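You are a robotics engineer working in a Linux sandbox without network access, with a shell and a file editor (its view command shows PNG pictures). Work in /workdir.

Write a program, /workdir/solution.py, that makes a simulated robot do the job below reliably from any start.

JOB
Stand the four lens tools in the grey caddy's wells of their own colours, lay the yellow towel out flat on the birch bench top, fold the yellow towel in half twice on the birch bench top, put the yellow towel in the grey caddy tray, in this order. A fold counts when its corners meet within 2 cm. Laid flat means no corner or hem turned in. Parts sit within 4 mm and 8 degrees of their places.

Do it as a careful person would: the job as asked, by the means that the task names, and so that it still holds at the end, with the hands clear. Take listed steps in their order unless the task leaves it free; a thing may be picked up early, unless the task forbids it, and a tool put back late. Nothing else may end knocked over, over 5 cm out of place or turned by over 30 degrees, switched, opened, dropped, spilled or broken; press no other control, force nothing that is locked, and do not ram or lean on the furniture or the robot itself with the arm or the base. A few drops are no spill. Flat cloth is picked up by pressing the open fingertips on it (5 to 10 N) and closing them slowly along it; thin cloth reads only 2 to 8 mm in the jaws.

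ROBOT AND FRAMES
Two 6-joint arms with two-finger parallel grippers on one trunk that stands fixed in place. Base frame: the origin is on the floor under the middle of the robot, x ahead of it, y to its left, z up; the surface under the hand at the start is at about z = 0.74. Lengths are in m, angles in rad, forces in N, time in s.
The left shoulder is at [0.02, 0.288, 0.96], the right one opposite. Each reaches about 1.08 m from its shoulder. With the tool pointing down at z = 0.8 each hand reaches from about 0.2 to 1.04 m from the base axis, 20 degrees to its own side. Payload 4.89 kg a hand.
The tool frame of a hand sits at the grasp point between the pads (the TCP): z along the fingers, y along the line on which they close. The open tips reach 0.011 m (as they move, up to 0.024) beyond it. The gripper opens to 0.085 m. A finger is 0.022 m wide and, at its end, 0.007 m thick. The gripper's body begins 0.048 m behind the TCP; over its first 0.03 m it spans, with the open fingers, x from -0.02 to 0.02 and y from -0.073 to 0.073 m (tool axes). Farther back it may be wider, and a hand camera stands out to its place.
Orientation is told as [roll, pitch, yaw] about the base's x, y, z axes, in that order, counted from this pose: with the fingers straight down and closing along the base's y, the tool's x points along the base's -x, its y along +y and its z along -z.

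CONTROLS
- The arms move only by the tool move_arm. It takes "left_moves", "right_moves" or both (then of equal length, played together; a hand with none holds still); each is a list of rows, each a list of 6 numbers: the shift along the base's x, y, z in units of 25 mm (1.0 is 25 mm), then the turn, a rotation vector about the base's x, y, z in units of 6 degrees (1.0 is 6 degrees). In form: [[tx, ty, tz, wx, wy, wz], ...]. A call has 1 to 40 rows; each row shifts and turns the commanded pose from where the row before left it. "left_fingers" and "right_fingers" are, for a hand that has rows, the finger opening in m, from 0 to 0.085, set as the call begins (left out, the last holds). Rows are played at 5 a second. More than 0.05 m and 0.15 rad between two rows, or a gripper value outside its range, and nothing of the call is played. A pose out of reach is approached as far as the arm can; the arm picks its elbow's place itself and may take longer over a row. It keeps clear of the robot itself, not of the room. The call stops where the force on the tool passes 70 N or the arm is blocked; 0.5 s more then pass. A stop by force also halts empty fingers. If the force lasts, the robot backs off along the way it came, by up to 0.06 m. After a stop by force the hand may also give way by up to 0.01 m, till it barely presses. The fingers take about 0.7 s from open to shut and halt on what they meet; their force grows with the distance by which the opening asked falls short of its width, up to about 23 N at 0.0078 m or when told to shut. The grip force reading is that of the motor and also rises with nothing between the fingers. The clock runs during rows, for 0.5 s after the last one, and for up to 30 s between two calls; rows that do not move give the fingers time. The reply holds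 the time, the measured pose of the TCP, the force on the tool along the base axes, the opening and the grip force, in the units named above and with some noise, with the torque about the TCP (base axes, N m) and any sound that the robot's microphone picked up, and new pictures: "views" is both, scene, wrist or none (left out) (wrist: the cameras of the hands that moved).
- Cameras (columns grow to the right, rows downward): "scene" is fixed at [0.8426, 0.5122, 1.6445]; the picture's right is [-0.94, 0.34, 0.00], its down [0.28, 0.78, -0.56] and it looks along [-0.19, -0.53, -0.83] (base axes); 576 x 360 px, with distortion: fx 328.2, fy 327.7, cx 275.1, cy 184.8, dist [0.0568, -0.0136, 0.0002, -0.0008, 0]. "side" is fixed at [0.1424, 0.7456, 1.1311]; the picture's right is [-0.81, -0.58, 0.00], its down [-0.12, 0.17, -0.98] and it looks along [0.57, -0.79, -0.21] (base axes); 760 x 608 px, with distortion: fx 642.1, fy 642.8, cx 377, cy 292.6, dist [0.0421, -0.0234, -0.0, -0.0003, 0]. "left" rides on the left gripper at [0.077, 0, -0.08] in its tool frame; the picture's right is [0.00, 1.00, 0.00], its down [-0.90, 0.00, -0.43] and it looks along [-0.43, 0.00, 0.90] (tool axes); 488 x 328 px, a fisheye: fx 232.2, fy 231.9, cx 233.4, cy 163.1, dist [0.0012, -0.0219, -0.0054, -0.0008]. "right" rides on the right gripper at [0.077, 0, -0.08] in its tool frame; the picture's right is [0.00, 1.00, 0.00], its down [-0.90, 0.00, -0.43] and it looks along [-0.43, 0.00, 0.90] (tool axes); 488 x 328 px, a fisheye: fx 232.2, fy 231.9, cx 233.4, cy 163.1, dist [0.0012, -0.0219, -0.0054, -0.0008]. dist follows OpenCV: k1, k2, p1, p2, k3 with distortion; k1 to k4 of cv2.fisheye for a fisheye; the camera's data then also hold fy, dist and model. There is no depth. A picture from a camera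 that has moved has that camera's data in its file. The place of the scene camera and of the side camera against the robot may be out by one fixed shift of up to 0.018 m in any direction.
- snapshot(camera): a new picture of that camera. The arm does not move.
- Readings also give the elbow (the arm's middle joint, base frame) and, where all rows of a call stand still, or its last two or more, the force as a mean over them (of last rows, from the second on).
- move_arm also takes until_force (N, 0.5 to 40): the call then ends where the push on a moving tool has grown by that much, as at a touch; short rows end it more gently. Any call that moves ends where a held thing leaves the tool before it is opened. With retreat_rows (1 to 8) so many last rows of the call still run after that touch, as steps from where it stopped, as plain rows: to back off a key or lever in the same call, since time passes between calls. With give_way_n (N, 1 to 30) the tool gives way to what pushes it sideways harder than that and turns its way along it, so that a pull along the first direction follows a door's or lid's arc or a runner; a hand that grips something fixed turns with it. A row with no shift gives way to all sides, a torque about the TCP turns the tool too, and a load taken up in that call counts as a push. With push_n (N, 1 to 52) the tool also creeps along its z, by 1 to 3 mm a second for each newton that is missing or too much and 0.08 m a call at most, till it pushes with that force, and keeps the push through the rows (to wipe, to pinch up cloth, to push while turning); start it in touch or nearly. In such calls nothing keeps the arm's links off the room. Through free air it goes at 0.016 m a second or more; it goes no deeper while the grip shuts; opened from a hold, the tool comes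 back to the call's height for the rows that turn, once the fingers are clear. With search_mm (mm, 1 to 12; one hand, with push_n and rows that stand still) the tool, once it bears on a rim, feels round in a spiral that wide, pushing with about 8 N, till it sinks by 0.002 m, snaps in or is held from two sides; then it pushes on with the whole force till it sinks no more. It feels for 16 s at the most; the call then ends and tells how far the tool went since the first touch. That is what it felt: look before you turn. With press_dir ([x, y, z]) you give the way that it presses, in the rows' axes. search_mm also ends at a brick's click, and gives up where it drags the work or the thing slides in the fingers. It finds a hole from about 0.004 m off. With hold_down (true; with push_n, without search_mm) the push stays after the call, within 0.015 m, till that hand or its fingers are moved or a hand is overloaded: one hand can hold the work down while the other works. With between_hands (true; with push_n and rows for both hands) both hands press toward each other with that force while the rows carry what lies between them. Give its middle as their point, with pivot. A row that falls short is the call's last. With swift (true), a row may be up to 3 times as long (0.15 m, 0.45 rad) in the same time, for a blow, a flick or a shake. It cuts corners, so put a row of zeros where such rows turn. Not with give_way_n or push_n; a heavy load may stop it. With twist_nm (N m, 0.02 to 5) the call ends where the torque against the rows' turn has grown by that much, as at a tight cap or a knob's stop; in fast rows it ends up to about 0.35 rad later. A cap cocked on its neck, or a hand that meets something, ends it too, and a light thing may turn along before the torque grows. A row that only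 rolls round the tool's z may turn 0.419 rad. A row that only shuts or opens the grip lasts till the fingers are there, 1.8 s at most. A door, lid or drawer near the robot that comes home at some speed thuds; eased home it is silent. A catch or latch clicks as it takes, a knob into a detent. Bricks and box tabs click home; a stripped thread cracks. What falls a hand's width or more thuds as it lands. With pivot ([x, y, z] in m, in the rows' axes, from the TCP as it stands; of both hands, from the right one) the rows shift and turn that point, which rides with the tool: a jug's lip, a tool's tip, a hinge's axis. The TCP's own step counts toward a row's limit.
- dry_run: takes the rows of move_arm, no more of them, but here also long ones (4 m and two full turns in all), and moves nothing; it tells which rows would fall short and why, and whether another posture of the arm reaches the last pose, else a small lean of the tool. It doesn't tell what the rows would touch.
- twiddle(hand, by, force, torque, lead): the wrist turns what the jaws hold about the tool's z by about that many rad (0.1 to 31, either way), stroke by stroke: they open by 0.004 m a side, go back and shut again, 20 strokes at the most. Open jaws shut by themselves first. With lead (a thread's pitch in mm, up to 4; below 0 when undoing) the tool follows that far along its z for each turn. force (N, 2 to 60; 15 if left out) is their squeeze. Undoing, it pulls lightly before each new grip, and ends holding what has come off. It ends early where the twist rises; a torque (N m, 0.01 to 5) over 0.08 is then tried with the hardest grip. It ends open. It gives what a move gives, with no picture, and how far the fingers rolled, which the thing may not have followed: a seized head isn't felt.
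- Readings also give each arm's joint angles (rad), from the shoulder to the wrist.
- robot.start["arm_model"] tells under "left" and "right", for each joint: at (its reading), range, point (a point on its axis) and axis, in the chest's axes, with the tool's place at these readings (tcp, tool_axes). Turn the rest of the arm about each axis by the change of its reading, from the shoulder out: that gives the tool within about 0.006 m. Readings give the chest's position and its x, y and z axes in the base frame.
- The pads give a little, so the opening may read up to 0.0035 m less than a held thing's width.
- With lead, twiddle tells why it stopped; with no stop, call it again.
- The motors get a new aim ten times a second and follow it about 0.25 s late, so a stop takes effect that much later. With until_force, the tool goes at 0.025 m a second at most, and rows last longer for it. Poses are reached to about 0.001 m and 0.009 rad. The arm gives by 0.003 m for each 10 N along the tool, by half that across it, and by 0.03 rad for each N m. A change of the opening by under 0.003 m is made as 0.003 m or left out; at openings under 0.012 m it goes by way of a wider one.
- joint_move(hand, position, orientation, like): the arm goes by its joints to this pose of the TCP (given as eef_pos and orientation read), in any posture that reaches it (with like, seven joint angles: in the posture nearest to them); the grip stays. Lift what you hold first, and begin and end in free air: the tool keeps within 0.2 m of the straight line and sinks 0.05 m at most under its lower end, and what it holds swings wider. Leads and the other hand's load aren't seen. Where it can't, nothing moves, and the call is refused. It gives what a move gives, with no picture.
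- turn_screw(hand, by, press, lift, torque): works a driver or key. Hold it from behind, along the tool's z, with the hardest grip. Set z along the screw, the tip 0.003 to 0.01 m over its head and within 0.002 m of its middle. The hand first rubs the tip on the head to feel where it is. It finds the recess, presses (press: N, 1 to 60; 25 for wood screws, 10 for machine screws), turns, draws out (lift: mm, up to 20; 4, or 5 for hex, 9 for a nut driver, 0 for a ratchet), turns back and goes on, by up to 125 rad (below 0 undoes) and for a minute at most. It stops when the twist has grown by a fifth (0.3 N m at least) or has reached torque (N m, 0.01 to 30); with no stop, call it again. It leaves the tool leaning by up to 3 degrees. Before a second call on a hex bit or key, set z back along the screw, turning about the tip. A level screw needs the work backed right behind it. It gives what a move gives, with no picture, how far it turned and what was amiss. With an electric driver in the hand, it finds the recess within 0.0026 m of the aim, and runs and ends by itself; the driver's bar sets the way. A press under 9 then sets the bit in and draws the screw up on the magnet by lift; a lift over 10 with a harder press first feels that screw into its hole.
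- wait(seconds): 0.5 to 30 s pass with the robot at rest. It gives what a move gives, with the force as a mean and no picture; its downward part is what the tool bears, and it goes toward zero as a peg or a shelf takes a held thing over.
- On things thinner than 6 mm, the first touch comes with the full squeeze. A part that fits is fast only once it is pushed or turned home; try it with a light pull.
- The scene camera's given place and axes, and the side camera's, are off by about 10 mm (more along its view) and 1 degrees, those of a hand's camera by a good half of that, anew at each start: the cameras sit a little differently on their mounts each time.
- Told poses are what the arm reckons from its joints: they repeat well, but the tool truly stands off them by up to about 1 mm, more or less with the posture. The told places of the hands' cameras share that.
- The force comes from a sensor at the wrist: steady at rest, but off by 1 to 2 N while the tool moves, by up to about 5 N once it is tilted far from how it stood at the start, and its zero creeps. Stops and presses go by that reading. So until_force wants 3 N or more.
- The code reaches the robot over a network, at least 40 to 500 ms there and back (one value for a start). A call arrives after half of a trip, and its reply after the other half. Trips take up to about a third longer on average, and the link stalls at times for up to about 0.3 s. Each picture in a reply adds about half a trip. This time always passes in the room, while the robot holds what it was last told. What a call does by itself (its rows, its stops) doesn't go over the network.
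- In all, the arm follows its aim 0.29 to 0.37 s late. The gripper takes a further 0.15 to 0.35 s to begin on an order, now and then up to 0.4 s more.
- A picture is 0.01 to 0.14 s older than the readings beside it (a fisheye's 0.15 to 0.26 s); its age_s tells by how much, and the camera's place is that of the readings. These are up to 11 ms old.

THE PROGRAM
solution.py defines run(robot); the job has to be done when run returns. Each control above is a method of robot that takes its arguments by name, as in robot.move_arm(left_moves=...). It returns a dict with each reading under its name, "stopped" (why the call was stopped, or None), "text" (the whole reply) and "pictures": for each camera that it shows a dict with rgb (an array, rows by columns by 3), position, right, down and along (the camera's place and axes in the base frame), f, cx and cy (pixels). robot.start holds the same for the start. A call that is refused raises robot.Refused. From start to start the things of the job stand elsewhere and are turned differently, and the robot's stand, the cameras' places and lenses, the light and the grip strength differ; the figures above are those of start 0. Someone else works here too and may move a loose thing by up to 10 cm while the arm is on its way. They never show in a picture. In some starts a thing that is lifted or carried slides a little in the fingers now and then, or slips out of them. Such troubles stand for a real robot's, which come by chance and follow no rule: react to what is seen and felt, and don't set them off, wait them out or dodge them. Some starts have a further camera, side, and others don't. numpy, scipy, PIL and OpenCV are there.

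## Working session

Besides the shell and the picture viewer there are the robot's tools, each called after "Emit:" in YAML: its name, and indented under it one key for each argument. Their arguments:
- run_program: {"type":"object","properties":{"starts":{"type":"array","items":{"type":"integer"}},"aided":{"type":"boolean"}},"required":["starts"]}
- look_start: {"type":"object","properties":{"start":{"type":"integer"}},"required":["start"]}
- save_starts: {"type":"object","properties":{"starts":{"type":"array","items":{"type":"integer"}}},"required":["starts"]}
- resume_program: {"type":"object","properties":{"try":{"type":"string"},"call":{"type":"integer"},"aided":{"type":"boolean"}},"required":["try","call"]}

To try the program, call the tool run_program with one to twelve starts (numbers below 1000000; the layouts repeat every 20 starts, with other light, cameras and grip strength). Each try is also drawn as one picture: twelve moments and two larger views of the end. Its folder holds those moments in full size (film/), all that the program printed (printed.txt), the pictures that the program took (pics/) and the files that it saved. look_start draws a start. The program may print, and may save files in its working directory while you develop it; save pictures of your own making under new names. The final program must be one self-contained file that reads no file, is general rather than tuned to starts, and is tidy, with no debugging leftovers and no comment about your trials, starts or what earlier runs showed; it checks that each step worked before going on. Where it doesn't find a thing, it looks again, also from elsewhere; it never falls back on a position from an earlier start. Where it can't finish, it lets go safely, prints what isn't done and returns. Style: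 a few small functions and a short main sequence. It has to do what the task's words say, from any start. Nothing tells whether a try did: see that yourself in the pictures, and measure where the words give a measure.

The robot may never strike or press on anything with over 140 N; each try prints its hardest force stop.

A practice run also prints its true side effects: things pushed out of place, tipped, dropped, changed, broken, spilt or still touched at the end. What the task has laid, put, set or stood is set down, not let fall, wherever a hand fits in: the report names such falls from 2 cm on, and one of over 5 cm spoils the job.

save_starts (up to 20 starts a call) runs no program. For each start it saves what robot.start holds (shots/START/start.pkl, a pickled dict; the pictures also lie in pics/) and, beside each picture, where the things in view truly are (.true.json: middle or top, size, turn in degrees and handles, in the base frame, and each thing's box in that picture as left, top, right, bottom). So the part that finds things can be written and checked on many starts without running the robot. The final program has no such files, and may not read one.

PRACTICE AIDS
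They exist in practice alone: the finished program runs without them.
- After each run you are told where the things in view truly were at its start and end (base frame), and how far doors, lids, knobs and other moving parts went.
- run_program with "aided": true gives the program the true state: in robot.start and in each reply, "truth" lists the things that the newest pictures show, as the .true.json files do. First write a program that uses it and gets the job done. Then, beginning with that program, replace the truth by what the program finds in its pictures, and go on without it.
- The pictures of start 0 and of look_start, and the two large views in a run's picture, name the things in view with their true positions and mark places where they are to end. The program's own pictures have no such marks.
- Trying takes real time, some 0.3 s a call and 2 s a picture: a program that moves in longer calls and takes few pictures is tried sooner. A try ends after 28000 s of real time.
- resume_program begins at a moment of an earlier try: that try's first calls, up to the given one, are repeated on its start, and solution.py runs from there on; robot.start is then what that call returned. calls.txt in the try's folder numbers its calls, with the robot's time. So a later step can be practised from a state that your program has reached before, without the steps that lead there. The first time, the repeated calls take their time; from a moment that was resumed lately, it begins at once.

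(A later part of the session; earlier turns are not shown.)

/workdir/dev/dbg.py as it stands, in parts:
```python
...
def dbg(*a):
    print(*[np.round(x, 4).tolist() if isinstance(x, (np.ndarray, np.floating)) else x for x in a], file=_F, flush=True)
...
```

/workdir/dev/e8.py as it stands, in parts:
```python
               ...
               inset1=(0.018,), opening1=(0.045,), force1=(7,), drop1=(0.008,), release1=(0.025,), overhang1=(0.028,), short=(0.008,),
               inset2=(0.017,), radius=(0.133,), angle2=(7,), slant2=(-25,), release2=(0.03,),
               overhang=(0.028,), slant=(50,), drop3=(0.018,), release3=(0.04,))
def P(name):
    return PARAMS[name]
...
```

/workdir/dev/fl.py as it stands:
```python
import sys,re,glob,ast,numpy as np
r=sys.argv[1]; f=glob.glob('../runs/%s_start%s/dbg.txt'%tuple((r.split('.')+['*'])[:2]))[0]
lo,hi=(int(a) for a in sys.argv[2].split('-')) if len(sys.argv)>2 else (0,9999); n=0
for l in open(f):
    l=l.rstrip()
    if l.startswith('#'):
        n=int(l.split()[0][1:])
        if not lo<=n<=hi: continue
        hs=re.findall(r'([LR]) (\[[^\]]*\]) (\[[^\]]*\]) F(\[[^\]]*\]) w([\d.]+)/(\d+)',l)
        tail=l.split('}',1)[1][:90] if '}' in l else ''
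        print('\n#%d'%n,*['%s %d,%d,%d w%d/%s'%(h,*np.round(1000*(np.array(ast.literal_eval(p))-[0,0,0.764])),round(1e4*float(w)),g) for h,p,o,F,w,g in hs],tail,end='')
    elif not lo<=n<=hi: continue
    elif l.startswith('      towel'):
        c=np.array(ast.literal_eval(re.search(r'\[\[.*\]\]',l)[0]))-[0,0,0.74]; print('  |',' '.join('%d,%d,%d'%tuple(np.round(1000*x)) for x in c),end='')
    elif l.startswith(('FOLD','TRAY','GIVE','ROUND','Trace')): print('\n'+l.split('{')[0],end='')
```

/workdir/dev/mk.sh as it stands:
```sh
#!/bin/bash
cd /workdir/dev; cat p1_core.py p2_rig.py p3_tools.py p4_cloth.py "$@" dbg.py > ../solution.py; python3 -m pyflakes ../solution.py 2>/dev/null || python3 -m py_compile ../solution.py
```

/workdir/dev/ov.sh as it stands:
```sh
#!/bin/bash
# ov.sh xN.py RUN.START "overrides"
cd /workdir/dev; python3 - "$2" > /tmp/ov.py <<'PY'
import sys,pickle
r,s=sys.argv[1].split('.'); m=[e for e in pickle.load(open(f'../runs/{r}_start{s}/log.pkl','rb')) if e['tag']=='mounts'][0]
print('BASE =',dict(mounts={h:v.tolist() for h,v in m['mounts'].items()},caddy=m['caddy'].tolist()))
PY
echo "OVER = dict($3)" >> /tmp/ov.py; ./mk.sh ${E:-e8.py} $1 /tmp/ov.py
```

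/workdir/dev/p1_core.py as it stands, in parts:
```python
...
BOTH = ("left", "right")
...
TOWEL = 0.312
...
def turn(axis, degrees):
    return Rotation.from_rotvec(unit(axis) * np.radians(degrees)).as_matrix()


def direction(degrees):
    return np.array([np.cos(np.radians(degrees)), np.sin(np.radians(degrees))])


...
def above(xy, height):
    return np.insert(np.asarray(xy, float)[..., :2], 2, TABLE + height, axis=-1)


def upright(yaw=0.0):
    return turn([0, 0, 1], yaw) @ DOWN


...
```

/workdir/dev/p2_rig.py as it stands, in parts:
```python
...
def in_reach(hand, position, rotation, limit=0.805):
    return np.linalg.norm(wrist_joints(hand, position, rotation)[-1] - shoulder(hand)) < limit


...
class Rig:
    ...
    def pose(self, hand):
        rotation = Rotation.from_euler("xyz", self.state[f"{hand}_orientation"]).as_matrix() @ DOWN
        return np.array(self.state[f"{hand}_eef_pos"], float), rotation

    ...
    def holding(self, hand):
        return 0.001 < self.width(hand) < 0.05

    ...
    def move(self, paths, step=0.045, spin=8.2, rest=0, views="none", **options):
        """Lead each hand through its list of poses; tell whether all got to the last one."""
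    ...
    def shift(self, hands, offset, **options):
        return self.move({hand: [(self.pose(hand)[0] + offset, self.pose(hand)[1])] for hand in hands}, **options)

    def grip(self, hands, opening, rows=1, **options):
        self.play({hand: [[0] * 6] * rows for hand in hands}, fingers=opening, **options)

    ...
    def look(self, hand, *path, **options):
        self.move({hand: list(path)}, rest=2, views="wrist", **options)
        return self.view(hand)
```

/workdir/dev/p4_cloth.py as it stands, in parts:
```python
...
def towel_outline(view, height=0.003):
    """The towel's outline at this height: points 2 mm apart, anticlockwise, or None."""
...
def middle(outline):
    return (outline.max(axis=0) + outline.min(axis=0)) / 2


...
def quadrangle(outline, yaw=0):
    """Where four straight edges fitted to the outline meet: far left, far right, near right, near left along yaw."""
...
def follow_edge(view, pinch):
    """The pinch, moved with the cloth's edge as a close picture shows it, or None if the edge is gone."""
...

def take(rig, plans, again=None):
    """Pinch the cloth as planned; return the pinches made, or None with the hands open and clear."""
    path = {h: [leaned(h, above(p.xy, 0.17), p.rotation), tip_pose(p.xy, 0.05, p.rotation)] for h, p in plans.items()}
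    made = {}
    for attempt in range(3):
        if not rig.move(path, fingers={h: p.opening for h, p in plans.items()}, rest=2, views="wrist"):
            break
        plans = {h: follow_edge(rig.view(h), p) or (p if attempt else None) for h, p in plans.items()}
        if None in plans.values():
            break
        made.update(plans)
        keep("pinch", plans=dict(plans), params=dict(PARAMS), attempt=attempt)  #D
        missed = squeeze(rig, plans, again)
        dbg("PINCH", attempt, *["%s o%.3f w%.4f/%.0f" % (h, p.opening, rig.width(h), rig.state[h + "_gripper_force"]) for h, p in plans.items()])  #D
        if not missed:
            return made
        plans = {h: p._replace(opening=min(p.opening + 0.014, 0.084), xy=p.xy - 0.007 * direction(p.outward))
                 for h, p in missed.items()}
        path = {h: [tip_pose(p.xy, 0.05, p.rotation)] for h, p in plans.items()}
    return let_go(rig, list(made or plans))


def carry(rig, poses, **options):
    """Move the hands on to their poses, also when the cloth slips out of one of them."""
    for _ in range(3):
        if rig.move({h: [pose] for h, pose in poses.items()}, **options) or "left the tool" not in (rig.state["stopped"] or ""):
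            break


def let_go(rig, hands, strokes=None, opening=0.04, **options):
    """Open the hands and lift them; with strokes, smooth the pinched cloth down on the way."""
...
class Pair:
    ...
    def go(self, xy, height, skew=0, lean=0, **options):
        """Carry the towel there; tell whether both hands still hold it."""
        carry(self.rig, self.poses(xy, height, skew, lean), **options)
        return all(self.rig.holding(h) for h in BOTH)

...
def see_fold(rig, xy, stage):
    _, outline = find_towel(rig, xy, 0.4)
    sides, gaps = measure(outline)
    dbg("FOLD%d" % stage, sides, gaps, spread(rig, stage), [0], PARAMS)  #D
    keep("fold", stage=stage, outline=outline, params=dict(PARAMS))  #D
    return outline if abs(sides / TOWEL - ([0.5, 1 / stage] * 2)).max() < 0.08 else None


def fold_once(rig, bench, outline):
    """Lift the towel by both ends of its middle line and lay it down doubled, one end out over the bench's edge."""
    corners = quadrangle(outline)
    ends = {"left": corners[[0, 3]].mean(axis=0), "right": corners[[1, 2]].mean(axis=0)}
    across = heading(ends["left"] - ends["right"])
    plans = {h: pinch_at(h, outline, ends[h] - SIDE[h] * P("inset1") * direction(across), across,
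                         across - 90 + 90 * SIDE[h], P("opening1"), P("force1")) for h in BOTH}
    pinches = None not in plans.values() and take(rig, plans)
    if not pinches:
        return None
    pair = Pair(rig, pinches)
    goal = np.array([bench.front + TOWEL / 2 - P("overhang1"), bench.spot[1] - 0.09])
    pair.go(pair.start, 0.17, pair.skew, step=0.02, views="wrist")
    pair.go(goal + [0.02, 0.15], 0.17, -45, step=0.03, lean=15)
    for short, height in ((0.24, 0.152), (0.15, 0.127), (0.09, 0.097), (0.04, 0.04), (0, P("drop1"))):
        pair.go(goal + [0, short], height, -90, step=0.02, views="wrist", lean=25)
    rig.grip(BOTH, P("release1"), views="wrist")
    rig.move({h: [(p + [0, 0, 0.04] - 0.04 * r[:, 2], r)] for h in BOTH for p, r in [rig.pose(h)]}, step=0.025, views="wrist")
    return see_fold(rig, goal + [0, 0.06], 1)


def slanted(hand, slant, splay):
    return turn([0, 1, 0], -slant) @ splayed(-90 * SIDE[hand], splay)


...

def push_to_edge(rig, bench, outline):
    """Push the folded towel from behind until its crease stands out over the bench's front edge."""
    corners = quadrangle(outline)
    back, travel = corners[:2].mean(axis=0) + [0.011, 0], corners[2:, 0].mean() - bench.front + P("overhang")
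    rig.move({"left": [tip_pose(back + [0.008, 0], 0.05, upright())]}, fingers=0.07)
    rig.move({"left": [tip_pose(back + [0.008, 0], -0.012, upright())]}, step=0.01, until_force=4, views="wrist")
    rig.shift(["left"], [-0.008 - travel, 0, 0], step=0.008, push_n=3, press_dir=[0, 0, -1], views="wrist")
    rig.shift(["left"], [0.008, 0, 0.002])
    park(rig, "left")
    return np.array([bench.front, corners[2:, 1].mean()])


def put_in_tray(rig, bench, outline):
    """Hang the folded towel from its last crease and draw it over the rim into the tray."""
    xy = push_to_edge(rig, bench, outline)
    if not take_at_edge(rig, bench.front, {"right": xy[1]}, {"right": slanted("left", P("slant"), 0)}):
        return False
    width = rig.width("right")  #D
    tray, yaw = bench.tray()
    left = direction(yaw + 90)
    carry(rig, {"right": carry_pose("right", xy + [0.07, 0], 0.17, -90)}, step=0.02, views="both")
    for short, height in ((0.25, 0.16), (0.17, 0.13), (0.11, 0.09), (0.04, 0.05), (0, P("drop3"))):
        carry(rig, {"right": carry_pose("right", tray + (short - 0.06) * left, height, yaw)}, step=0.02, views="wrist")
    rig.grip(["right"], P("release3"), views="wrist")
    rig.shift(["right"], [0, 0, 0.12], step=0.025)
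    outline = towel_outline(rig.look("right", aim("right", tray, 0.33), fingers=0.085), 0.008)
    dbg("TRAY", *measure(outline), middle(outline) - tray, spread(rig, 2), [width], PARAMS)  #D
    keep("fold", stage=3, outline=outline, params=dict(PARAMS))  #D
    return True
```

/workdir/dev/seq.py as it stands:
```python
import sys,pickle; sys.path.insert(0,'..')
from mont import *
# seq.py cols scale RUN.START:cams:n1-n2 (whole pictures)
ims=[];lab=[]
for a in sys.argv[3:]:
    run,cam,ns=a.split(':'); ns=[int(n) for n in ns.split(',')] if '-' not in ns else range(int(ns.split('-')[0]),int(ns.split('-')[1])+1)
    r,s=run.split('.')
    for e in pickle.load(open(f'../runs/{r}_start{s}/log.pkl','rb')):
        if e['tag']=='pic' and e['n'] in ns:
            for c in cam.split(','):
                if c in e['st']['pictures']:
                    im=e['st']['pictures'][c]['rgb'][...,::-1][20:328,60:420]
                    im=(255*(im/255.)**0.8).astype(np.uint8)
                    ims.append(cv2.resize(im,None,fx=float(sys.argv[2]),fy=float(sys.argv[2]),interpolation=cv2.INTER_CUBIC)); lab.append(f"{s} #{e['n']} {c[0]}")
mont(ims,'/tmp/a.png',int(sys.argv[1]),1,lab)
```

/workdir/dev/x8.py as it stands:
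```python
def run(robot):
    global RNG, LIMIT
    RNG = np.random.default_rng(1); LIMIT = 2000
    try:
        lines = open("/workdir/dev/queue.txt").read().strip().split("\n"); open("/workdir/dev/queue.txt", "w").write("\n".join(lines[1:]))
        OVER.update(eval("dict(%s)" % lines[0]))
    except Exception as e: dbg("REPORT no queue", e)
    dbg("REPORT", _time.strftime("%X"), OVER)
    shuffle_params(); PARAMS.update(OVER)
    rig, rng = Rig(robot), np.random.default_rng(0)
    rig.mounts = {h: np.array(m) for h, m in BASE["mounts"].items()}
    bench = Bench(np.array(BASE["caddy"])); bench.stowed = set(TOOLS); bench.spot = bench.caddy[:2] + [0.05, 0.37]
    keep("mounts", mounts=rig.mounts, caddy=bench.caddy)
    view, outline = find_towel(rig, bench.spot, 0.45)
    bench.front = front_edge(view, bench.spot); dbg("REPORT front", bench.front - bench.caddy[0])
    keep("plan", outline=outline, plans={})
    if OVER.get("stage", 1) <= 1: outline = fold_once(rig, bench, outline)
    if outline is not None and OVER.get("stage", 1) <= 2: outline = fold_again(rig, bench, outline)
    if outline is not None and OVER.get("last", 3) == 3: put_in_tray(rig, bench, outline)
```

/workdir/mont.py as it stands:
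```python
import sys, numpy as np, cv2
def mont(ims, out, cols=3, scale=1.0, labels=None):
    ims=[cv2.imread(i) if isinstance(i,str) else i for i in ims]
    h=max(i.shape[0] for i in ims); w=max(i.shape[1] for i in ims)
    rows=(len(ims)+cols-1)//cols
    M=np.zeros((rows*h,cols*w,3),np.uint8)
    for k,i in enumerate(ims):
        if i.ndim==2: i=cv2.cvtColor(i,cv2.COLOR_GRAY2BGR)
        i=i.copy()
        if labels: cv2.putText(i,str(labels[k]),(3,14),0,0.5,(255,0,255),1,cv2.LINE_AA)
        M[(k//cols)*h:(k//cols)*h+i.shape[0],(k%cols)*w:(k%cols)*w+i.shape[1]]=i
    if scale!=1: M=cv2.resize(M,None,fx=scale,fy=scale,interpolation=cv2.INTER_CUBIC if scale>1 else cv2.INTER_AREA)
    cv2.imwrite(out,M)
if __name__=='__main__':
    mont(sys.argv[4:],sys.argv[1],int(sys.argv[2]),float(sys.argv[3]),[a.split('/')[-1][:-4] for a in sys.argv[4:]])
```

View /tmp/a.png

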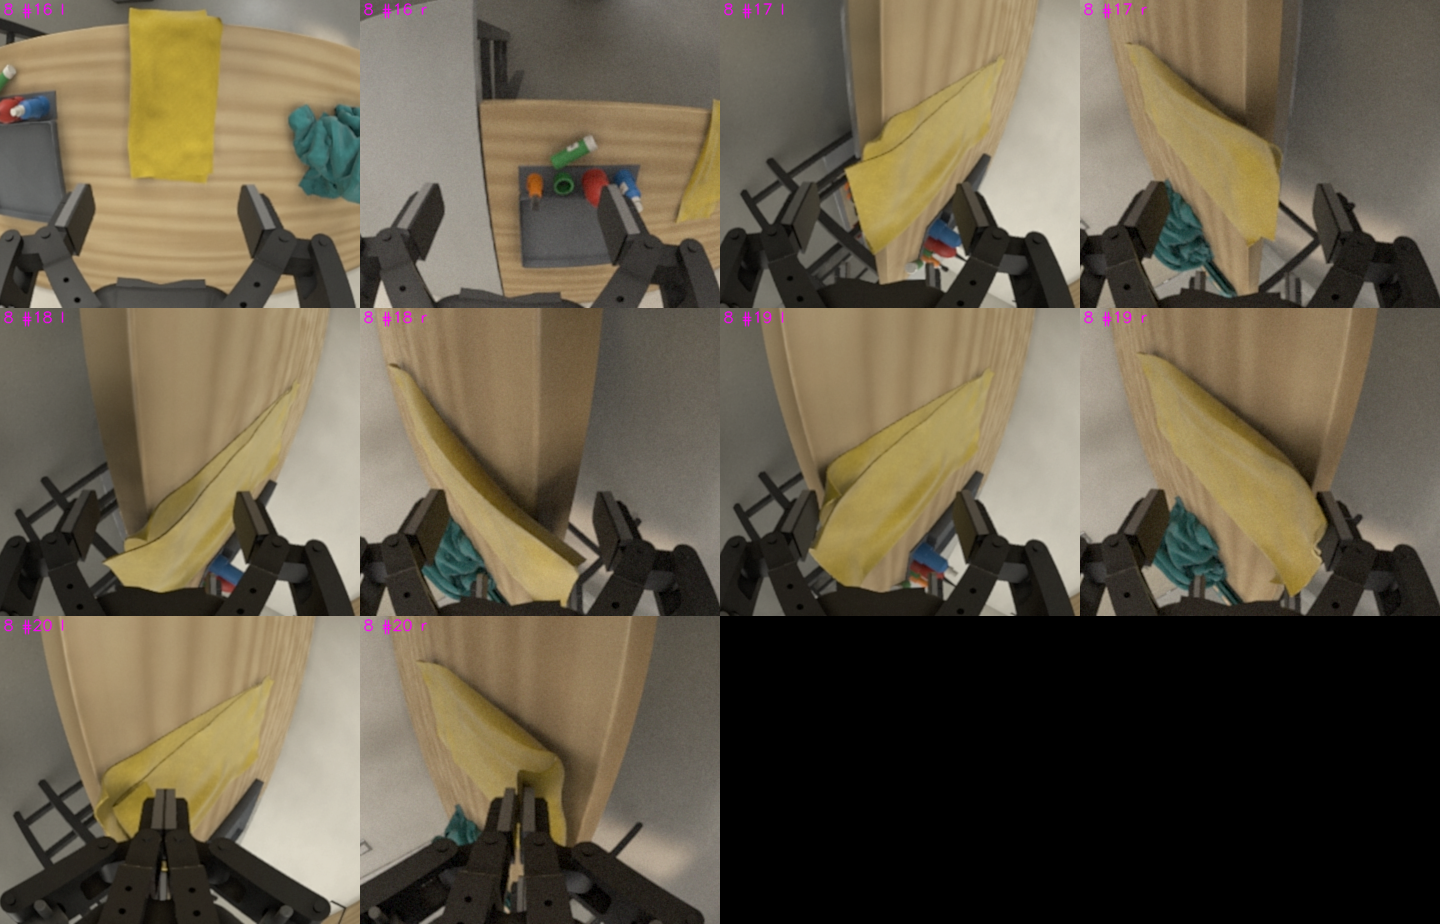

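```bash
cd /workdir/dev; mkdir -p old/v12; cp p*.py e8.py x8.py old/v12/
python3 - <<'EOF'
s=open('p4_cloth.py').read()
a=s.index('def slanted(hand'); b=s.index('def push_to_edge')
s=s[:a]+'''def slanted(slant, yaw=0):
    """The hand closing in the upright plane along yaw, its fingers pointed that way by slant."""
    return turn([0, 0, 1], yaw) @ turn([0, 1, 0], -slant) @ upright(-90)


def finger_pose(xy, height, rotation, opening=0.0):
    """The pose that has the tip of the lower finger's pad at this height over xy."""
    return above(xy, height) - rotation @ [0, -np.sign(rotation[2, 1]) * opening / 2, 0.024 - 1.8 * opening ** 2], rotation


def take_at_edge(rig, hand, xy):
    """Bring the lower finger up at xy, under cloth that stands out over the bench's edge, and close on its faces."""
    rotation = slanted(P("slant"))
    rig.move({hand: [finger_pose(xy - [0.06, 0], height, rotation, 0.06) for height in (0.1, -0.03)]}, fingers=0.06, views="wrist")
    rig.move({hand: [finger_pose(xy, -0.03, rotation, 0.06)]}, step=0.01, until_force=5, views="both")
    for opening, height in ((0.04, -0.013), (0.02, -0.003), (0.0, 0.006)):
        rig.move({hand: [finger_pose(xy, height, rotation, opening)]}, fingers=opening, rest=2, views="wrist")
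    return rig.holding(hand)


def fold_again(rig, bench, outline):
    """Take the doubled towel's near end by its faces, draw it toward the edge and lay it on the far end."""
    near = quadrangle(outline)[2:].mean(axis=0)
    xy = np.array([min(near[0] + P("depth"), bench.front - 0.003), near[1]])
    radius = TOWEL / 2 - (xy - near)[0] - P("slack")
    if not take_at_edge(rig, "left", xy):
        return let_go(rig, ["left"])
    view = rig.look("left", finger_pose(xy - [0.03, 0], 0.04, slanted(45)), finger_pose(xy - [P("pull"), 0], 0.13, slanted(15)), step=0.015)
    outline = towel_outline(view)
    reach = np.percentile(outline[:, 0], 97)
    far = np.array([reach, middle(outline[outline[:, 0] > reach - 0.04])[1]])
    dbg("REPORT far", far, far[0] - bench.front, radius)  #D
    for angle in (95, 70, 45, 25, P("angle2")):
        x, height = radius * direction(angle)
        poses = [finger_pose(far + [x - TOWEL / 2, 0], height, slanted(slant)) for slant in range(max(angle - 90, P("slant2")), 10, 5)]
        carry(rig, {"left": next((pose for pose in poses if in_reach("left", *pose)), poses[-1])}, step=0.015, views="wrist")
    rig.grip(["left"], P("release2"), views="wrist")
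    rig.shift(["left"], [0, 0, 0.01] - 0.045 * rig.pose("left")[1][:, 2], step=0.015, views="wrist")
    return see_fold(rig, far - [0.08, 0], 2)


'''+s[b:]
s=s.replace('''    if not take_at_edge(rig, bench.front, {"right": xy[1]}, {"right": slanted("left", P("slant"), 0)}):''','''    if not take_at_edge(rig, "right", xy - [0.004, 0]):''')
s=s.replace('def take(rig, plans, again=None):','def take(rig, plans, follow=True, again=None):')
s=s.replace('''        plans = {h: follow_edge(rig.view(h), p) or (p if attempt else None) for h, p in plans.items()}
        if None in plans.values():
            break
''','''        seen = {h: follow_edge(rig.view(h), p) for h, p in plans.items()}
        if None in seen.values() and not attempt:
            break
        plans = {h: follow and seen[h] or p for h, p in plans.items()}
''')
s=s.replace('pinches = None not in plans.values() and take(rig, plans)','pinches = None not in plans.values() and take(rig, plans, follow=False)')
open('p4_cloth.py','w').write(s)
s=open('e8.py').read()
s=s.replace('inset2=(0.017,), radius=(0.133,), angle2=(7,), slant2=(-25,)','depth=(0.022,), slack=(0.003,), pull=(0.06,), angle2=(10,), slant2=(-50,)').replace('slant=(50,)','slant=(60,)')
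open('e8.py','w').write(s)
EOF
./mk.sh e8.py; for b in "0.9525 0.30" "0.7525 0.30" "0.8025 0.15"; do python3 mock.py $b 1 2>&1 | tail -5; done; ./ov.sh x8.py 021.8 "stage=1"
```

```text
done
REACH 150 2 left [0.717 0.141 0.807] [-0.77  0.   -0.64]
REACH 150 3 left [0.725 0.141 0.817] [-0.77  0.   -0.64]
done
done
```

Emit:
resume_program:
  try: "021_start8"
  call: 135
  aided: true

```text
start 8: the program ran to its end; ended at 487 s after 49 calls; force stops 0; side effects: none; picture: runs/036_start8/film.png
truly, at the start (base frame, m): blue spray bottle middle [0.616, -0.183, 0.787], turned 16.0 degrees; red blower middle [0.58, 0.147, 0.796], turned 15.0 degrees; green swab tube middle [0.636, -0.287, 0.78], turned -158.0 degrees; orange brush middle [0.598, -0.082, 0.781], turned -56.0 degrees; yellow towel middle [0.769, 0.212, 0.759], its own corners [[0.795, 0.225, 0.745], [0.88, 0.221, 0.757], [0.708, 0.121, 0.741], [0.648, 0.191, 0.741]], 26% lying open; birch bench top top [0.902, 0.35, 0.74], turned -90.0 degrees; grey caddy tray top [0.845, -0.15, 0.744], turned -90.0 degrees; grey caddy middle [0.817, -0.15, 0.753], turned -90.0 degrees; teal t-shirt middle [0.792, 0.563, 0.784], its own corners (two of the hem, then the upper outer ends) [[0.698, 0.555, 0.743], [0.802, 0.581, 0.742], [0.711, 0.434, 0.752], [0.723, 0.622, 0.741]], the middle of its top edge [0.902, 0.531, 0.745], 12% lying open
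truly, at the end (base frame, m): blue spray bottle middle [0.704, -0.067, 0.791], turned 16.0 degrees; red blower middle [0.705, -0.127, 0.8], turned -30.0 degrees; green swab tube middle [0.642, -0.171, 0.753], turned -147.0 degrees; orange brush middle [0.704, -0.237, 0.785], turned -63.0 degrees; yellow towel middle [0.849, -0.142, 0.751], its own corners [[0.788, -0.078, 0.745], [0.772, -0.079, 0.745], [0.775, -0.045, 0.745], [0.791, -0.084, 0.764]], 27% lying open; birch bench top top [0.902, 0.35, 0.74], turned -90.0 degrees; grey caddy tray top [0.845, -0.15, 0.744], turned -90.0 degrees; grey caddy middle [0.817, -0.15, 0.753], turned -90.0 degrees; teal t-shirt middle [0.792, 0.563, 0.784], its own corners (two of the hem, then the upper outer ends) [[0.698, 0.555, 0.743], [0.802, 0.581, 0.742], [0.711, 0.434, 0.752], [0.723, 0.622, 0.741]], the middle of its top edge [0.902, 0.531, 0.745], 12% lying open
```

```bash
cd /workdir/dev; python3 fl.py 036; echo; grep REPORT ../runs/036_start8/dbg.txt | cut -c1-250; python3 seq.py 5 0.8 036.8:left:16-40
```

```text
#1 L 790,219,333 w853/0 R 603,-250,256 w853/0   | 965,329,1 652,346,1 632,34,3 942,40,1
#2 L 808,322,51 w451/0 R 789,48,50 w451/0 
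#3 L 808,322,7 w451/0 R 789,48,6 w451/0 
#4 L 808,322,-1 w456/1 R 790,48,-1 w456/1 
#5 L 808,322,2 w27/14 R 790,49,1 w32/5 
#6 L 808,322,10 w24/13 R 788,49,9 w27/3   | 940,337,1 670,345,1 654,31,4 923,32,1
#7 L 808,321,170 w24/13 R 790,47,169 w27/4   | 806,335,33 803,335,29 746,32,37 817,44,46
#8 L 805,376,170 w24/13 R 616,178,172 w27/4 
#9 L 825,368,152 w24/13 R 550,359,155 w27/4   | 838,366,15 837,380,12 530,399,21 542,338,30
#10 L 826,278,127 w24/13 R 552,269,130 w27/4   | 837,318,3 837,331,1 525,318,2 546,246,5
#11 L 826,219,97 w24/13 R 551,209,101 w27/4   | 838,286,2 836,307,1 526,296,-3 551,233,-4
#12 L 825,169,40 w24/13 R 552,159,43 w27/4   | 837,283,5 836,303,3 530,289,-14 559,231,1
#13 L 826,128,8 w27/13 R 551,119,11 w27/4   | 843,255,5 842,270,3 529,266,-14 560,216,1
#14 L 825,129,8 w248/0 R 551,119,11 w248/0   | 842,257,6 841,272,3 533,267,-18 560,215,1
#15 L 826,129,87 w248/0 R 551,102,87 w248/0   | 842,257,6 841,272,3 533,267,-18 560,216,1
#16 L 743,189,282 w853/0 R 538,-250,256 w853/0 
FOLD1 [0.1579, 0.3062, 0.16, 0.2947] [0.0075, 0.0026, 0.0085, 0.0067] ('TRUE', [15, 61], 0.757) [0] 
#17 L 497,192,-19 w605/0 
#18 L 558,192,-19 w605/0   | 842,257,6 841,272,3 532,267,-17 560,216,1
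#19 L 548,193,-9 w405/0   | 842,257,6 841,272,3 531,267,-13 564,216,2
#20 L 542,193,-7 w205/0   | 842,257,6 841,272,3 529,266,-7 564,215,1
#21 L 537,192,-6 w35/9   | 842,257,6 841,272,3 525,269,2 561,214,1
#22 L 492,192,129 w32/7   | 718,263,6 715,278,3 469,269,148 497,214,124
#23 L 554,199,137 w32/8   | 718,263,6 715,278,3 596,257,155 554,221,132
#24 L 625,199,129 w32/8   | 718,263,6 715,278,3 671,223,120 613,221,127
#25 L 684,198,91 w32/8   | 718,263,6 715,278,3 712,203,64 663,220,97
#26 L 713,199,50 w32/8   | 718,263,6 715,278,3 735,219,19 690,221,57
#27 L 724,199,16 w32/8   | 718,263,3 715,279,2 738,253,2 702,221,24
#28 L 725,199,15 w305/0   | 718,263,4 715,279,2 737,258,3 699,211,26
#29 L 749,199,44 w305/0  left hand out of reach, approached as far as the arm can: row 4 (row 4: joint 3 at its en  | 718,263,3 715,279,2 735,262,4 703,205,19
#30 L 700,199,281 w853/0 R 495,-250,256 w853/0 
FOLD2 [0.1591, 0.1586, 0.1671, 0.1757] [0.016, 0.0047, 0.0066, 0.0079] ('TRUE', [16, 17, 26, 62, 67, 77], 0.776) [0] 
#31 L 762,194,51 w705/0 
#32 L 762,194,-8 w705/0  stopped in row 7 (left hand): the force on the tool changed by as much as was asked; the 
#33 L 710,194,-8 w705/0   | 698,262,7 696,277,4 713,265,28 671,208,21
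#34 L 718,194,-7 w705/0 
#35 L 500,480,247 w705/0 
#36 R 496,200,-19 w599/0   | 699,262,5 697,277,1 720,277,1 678,214,20
#37 R 556,199,-19 w599/0 
#38 R 548,200,-9 w400/0 
#39 R 541,200,-6 w200/0 
#40 R 536,200,-4 w24/35   | 699,262,5 697,277,1 721,278,1 675,217,21
#41 R 629,200,168 w19/35   | 633,263,22 634,276,22 669,270,1 662,236,36
#42 R 843,38,161 w19/34   | 806,30,9 797,28,7 793,84,1 812,68,22
#43 R 845,-39,130 w19/34   | 795,10,1 781,8,1 784,56,1 801,24,9
#44 R 844,-101,90 w19/35   | 792,2,1 776,3,1 780,40,1 795,8,12
#45 R 845,-170,50 w19/35   | 785,-50,9 769,-51,6 768,-23,31 798,-66,34
#46 R 846,-209,20 w19/35   | 788,-78,5 772,-79,5 775,-45,5 791,-84,24
#47 R 846,-208,21 w400/0 
#48 R 845,-210,137 w400/0 
#49 R 865,-151,218 w853/0 
TRAY [0.1559, 0.1591, 0.1852, 0.1558] [0.003, 0.0039, 0.012, 0.004] [0.0048, 0.0109] ('TRUE', [16, 20, 27, 34, 35, 46], 0.775) [0.0024] 
REPORT 17:33:10 {'stage': 1}
REPORT front -0.143
REPORT far [0.7251, 0.1989] 0.1649 0.1388
```

View /tmp/a.png

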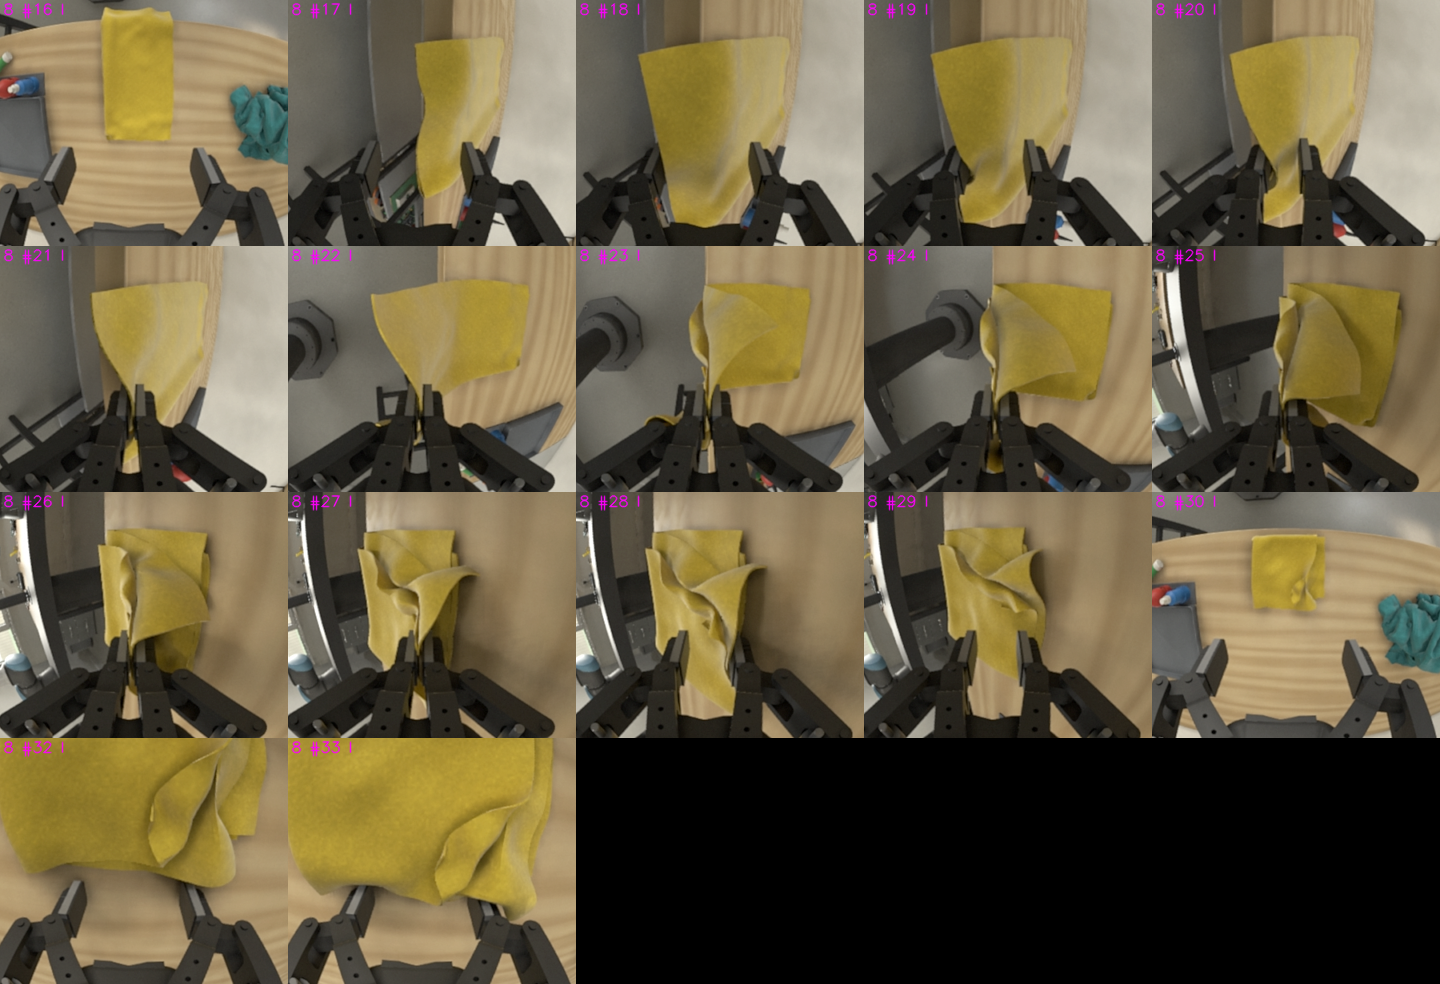

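```bash
cd /workdir/dev
python3 - <<'EOF'
s=open('p4_cloth.py').read()
a=s.index('    goal = np.array([bench.front + TOWEL / 2 - P("overhang1")'); b=s.index('    rig.grip(BOTH, P("release1")')
s=s[:a]+'''    end = np.array([bench.front + TOWEL / 2 - P("overhang1") - pair.half, bench.spot[1] - 0.13])
    pair.go(pair.start, 0.17, pair.skew, step=0.02, views="wrist")
    for offset, height, skew in (((-0.05, 0.09), 0.17, 0), ((-0.05, 0.09), 0.08, 0), ((-0.02, 0.08), 0.08, -22), ((-0.01, 0.08), 0.08, -45),
                                 ((0, 0.07), 0.075, -68), ((0, 0.05), 0.055, -90), ((0, 0), P("drop1"), -90)):
        pair.go(end + offset + pair.half * direction(90 + skew), height, skew, -0.28 * skew, step=0.02, views="wrist")
'''+s[b:]
s=s.replace('return see_fold(rig, goal + [0, 0.06], 1)','return see_fold(rig, end + [0.14, 0.06], 1)')
s=s.replace('''    near = quadrangle(outline)[2:].mean(axis=0)
    xy = np.array([min(near[0] + P("depth"), bench.front - 0.003), near[1]])
    radius = TOWEL / 2 - (xy - near)[0] - P("slack")
''','''    far, near = quadrangle(outline).reshape(2, 2, 2).mean(axis=1)
    xy = np.array([bench.front - 0.003, near[1]])
    radius = np.linalg.norm(far - xy) - TOWEL / 2 - P("slack")
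''')
s=s.replace('''    reach = np.percentile(outline[:, 0], 97)
    far = np.array([reach, middle(outline[outline[:, 0] > reach - 0.04])[1]])
''','''    end = outline[outline[:, 0] > outline[:, 0].max() - 0.06]
    far = middle(end)
    far[0] = np.median(end[abs(end[:, 1] - far[1]) < 0.06, 0])
''')
s=s.replace('''    outline = towel_outline(view)
    end =''','''    outline = towel_outline(view, 0.004)
    end =''')
open('p4_cloth.py','w').write(s)
s=open('e8.py').read()
s=s.replace('slack=(0.003,)','slack=(0.0,)')
open('e8.py','w').write(s)
EOF
./mk.sh e8.py; for b in "0.9525 0.30" "0.7525 0.30" "0.8025 0.15" "0.9025 0.15"; do python3 mock.py $b 1 2>&1 | tail -5; done; ./ov.sh x8.py 021.8 "stage=1"
```

```text
done
REACH 151 3 left [0.722 0.141 0.817] [-0.77  0.   -0.64]
done
done
done
```

Emit:
resume_program:
  try: "021_start8"
  call: 135
  aided: true

```text
start 8: the program ran to its end; ended at 492 s after 50 calls; force stops 0; side effects: none; picture: runs/037_start8/film.png
truly, at the start (base frame, m): blue spray bottle middle [0.616, -0.183, 0.787], turned 16.0 degrees; red blower middle [0.58, 0.147, 0.796], turned 15.0 degrees; green swab tube middle [0.636, -0.287, 0.78], turned -158.0 degrees; orange brush middle [0.598, -0.082, 0.781], turned -56.0 degrees; yellow towel middle [0.769, 0.212, 0.759], its own corners [[0.795, 0.225, 0.745], [0.88, 0.221, 0.757], [0.708, 0.121, 0.741], [0.648, 0.191, 0.741]], 26% lying open; birch bench top top [0.902, 0.35, 0.74], turned -90.0 degrees; grey caddy tray top [0.845, -0.15, 0.744], turned -90.0 degrees; grey caddy middle [0.817, -0.15, 0.753], turned -90.0 degrees; teal t-shirt middle [0.792, 0.563, 0.784], its own corners (two of the hem, then the upper outer ends) [[0.698, 0.555,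 0.743], [0.802, 0.581, 0.742], [0.711, 0.434, 0.752], [0.723, 0.622, 0.741]], the middle of its top edge [0.902, 0.531, 0.745], 12% lying open
truly, at the end (base frame, m): blue spray bottle middle [0.704, -0.067, 0.791], turned 16.0 degrees; red blower middle [0.705, -0.127, 0.8], turned -30.0 degrees; green swab tube middle [0.642, -0.171, 0.753], turned -147.0 degrees; orange brush middle [0.704, -0.237, 0.785], turned -63.0 degrees; yellow towel middle [0.844, -0.151, 0.749], its own corners [[0.774, -0.081, 0.745], [0.769, -0.077, 0.747], [0.828, -0.072, 0.752], [0.777, -0.084, 0.748]], 26% lying open; birch bench top top [0.902, 0.35, 0.74], turned -90.0 degrees; grey caddy tray top [0.845, -0.15, 0.744], turned -90.0 degrees; grey caddy middle [0.817, -0.15, 0.753], turned -90.0 degrees; teal t-shirt middle [0.792, 0.563, 0.784], its own corners (two of the hem, then the upper outer ends) [[0.698, 0.555, 0.743], [0.802, 0.581, 0.742], [0.711, 0.434, 0.752], [0.723, 0.622, 0.741]], the middle of its top edge [0.902, 0.531, 0.745], 12% lying open
```

```bash
cd /workdir/dev; python3 fl.py 037; echo; grep REPORT ../runs/037_start8/dbg.txt | cut -c1-250; python3 seq.py 6 0.65 037.8:left:9,11,12,13,14,17,22,23,25,26,27,28,29,30,31,33,34 037.8:right:11,12,13,14,38,41,50
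```

```text
#1 L 791,219,334 w853/0 R 604,-250,256 w853/0   | 965,329,1 652,346,1 632,34,3 942,40,1
#2 L 807,321,50 w451/0 R 789,48,50 w451/0 
#3 L 808,322,6 w451/0 R 790,48,5 w451/0 
#4 L 809,322,-1 w456/2 R 790,48,-1 w456/1 
#5 L 808,322,2 w24/13 R 790,48,2 w24/32 
#6 L 808,322,10 w24/13 R 789,48,9 w24/33   | 947,338,1 671,348,1 649,34,4 924,33,1
#7 L 807,321,170 w24/13 R 789,48,171 w24/33   | 813,343,30 793,338,30 755,33,33 793,39,34
#8 L 501,454,170 w24/13 R 500,178,168 w24/33   | 502,477,31 487,470,30 466,163,32 507,172,31
#9 L 501,454,81 w24/13 R 501,179,80 w24/33   | 506,476,-59 488,470,-59 472,162,-58 508,171,-57
#10 L 634,423,80 w24/13 R 534,168,81 w24/32   | 551,470,-16 547,465,-22 488,164,-54 531,166,-56
#11 L 736,362,79 w24/14 R 545,166,82 w24/33   | 682,442,4 669,442,1 471,211,-32 524,195,-49
#12 L 805,262,75 w24/14 R 553,152,78 w24/33   | 787,356,4 776,362,1 499,237,-23 533,215,-38
#13 L 826,139,55 w24/13 R 551,128,57 w24/33   | 845,248,4 837,258,1 527,249,-6 534,235,-11
#14 L 826,90,9 w27/13 R 552,79,11 w24/33   | 849,219,4 841,230,2 530,226,-7 537,215,-9
#15 L 826,90,8 w248/0 R 552,79,11 w251/0   | 849,220,5 841,230,2 531,227,-8 538,216,-11
#16 L 825,89,88 w248/0 R 552,62,87 w251/0   | 849,220,5 841,230,2 531,227,-9 538,216,-11
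#17 L 747,149,282 w853/0 R 540,-251,256 w853/0 
FOLD1 [0.1595, 0.2941, 0.1593, 0.303] [0.0103, 0.0122, 0.0036, 0.004] ('TRUE', [13, 13], 0.764) [0] 
#18 L 498,150,-18 w605/0 
#19 L 557,150,-20 w605/0 
#20 L 549,149,-9 w405/0   | 849,220,5 841,230,2 529,225,-1 535,214,-3
#21 L 542,150,-7 w205/0   | 849,220,5 841,230,2 529,224,2 535,213,2
#22 L 537,150,-6 w111/35   | 848,221,5 840,231,2 528,224,2 534,214,2
#23 L 491,150,129 w24/34   | 720,225,5 713,234,2 473,222,152 465,197,127
#24 L 553,154,134 w24/35   | 720,225,5 713,234,2 601,197,152 518,192,137
#25 L 621,154,126 w24/35   | 720,225,5 713,234,2 672,174,121 626,218,136
#26 L 680,154,88 w24/35   | 720,225,5 713,234,2 716,167,63 698,199,80
#27 L 708,154,48 w24/35   | 721,225,5 713,235,2 733,164,19 719,201,39
#28 L 716,154,17 w24/34   | 721,225,5 713,234,2 734,168,3 721,214,19
#29 L 716,154,17 w305/0   | 721,225,2 713,235,2 732,167,1 720,210,3
#30 L 742,155,52 w305/0  left hand out of reach, approached as far as the arm can: row 4 (row 4: joint 3 at its en  | 721,225,1 713,235,2 732,169,1 720,210,3
#31 L 699,155,282 w848/0 R 494,-249,256 w853/0 
FOLD2 [0.1566, 0.1635, 0.1615, 0.1676] [0.0166, 0.0131, 0.003, 0.0045] ('TRUE', [13, 15, 26, 43, 57, 69], 0.773) [0] 
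#32 L 756,158,49 w707/0 
#33 L 756,158,-8 w707/0  stopped in row 7 (left hand): the force on the tool changed by as much as was asked; the 
#34 L 709,157,-8 w713/1   | 696,224,6 689,233,3 702,170,4 693,212,5
#35 L 716,158,-8 w707/0 
#36 L 501,480,246 w707/0 
#37 R 496,152,-20 w605/0   | 697,224,1 689,234,2 705,168,4 693,213,3
#38 R 556,152,-19 w605/0   | 697,224,1 690,234,2 705,168,4 693,212,3
#39 R 548,153,-10 w405/0 
#40 R 540,152,-6 w205/0   | 697,224,3 689,233,2 704,168,4 692,214,4
#41 R 536,152,-6 w35/11   | 695,224,5 687,233,2 700,169,4 688,216,5
#42 R 629,152,170 w32/10   | 609,210,25 606,212,27 652,182,13 668,206,40
#43 R 843,38,163 w32/10   | 810,9,12 809,6,14 829,55,3 801,68,27
#44 R 845,-40,130 w32/10   | 804,-23,1 800,-24,1 839,29,1 794,20,11
#45 R 845,-100,90 w32/10   | 783,-4,1 776,1,1 838,7,1 788,-4,6
#46 R 845,-171,50 w32/11   | 776,-56,5 771,-50,8 832,-46,11 781,-56,8
#47 R 846,-210,20 w35/35   | 774,-81,5 769,-76,7 828,-72,13 778,-83,8
#48 R 846,-210,21 w405/0   | 774,-81,5 769,-77,7 828,-72,12 777,-84,8
#49 R 845,-210,138 w405/0 
#50 R 864,-151,217 w853/0 
TRAY [0.1613, 0.1544, 0.1637, 0.156] [0.0055, 0.0022, 0.0081, 0.0066] [-0.0005, -0.0034] ('TRUE', [5, 7, 11, 53, 55, 59], 0.767) [0.0035] 
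REPORT 17:43:59 {'stage': 1}
REPORT front -0.143
REPORT far [0.723, 0.1542] 0.1628 0.1348
```

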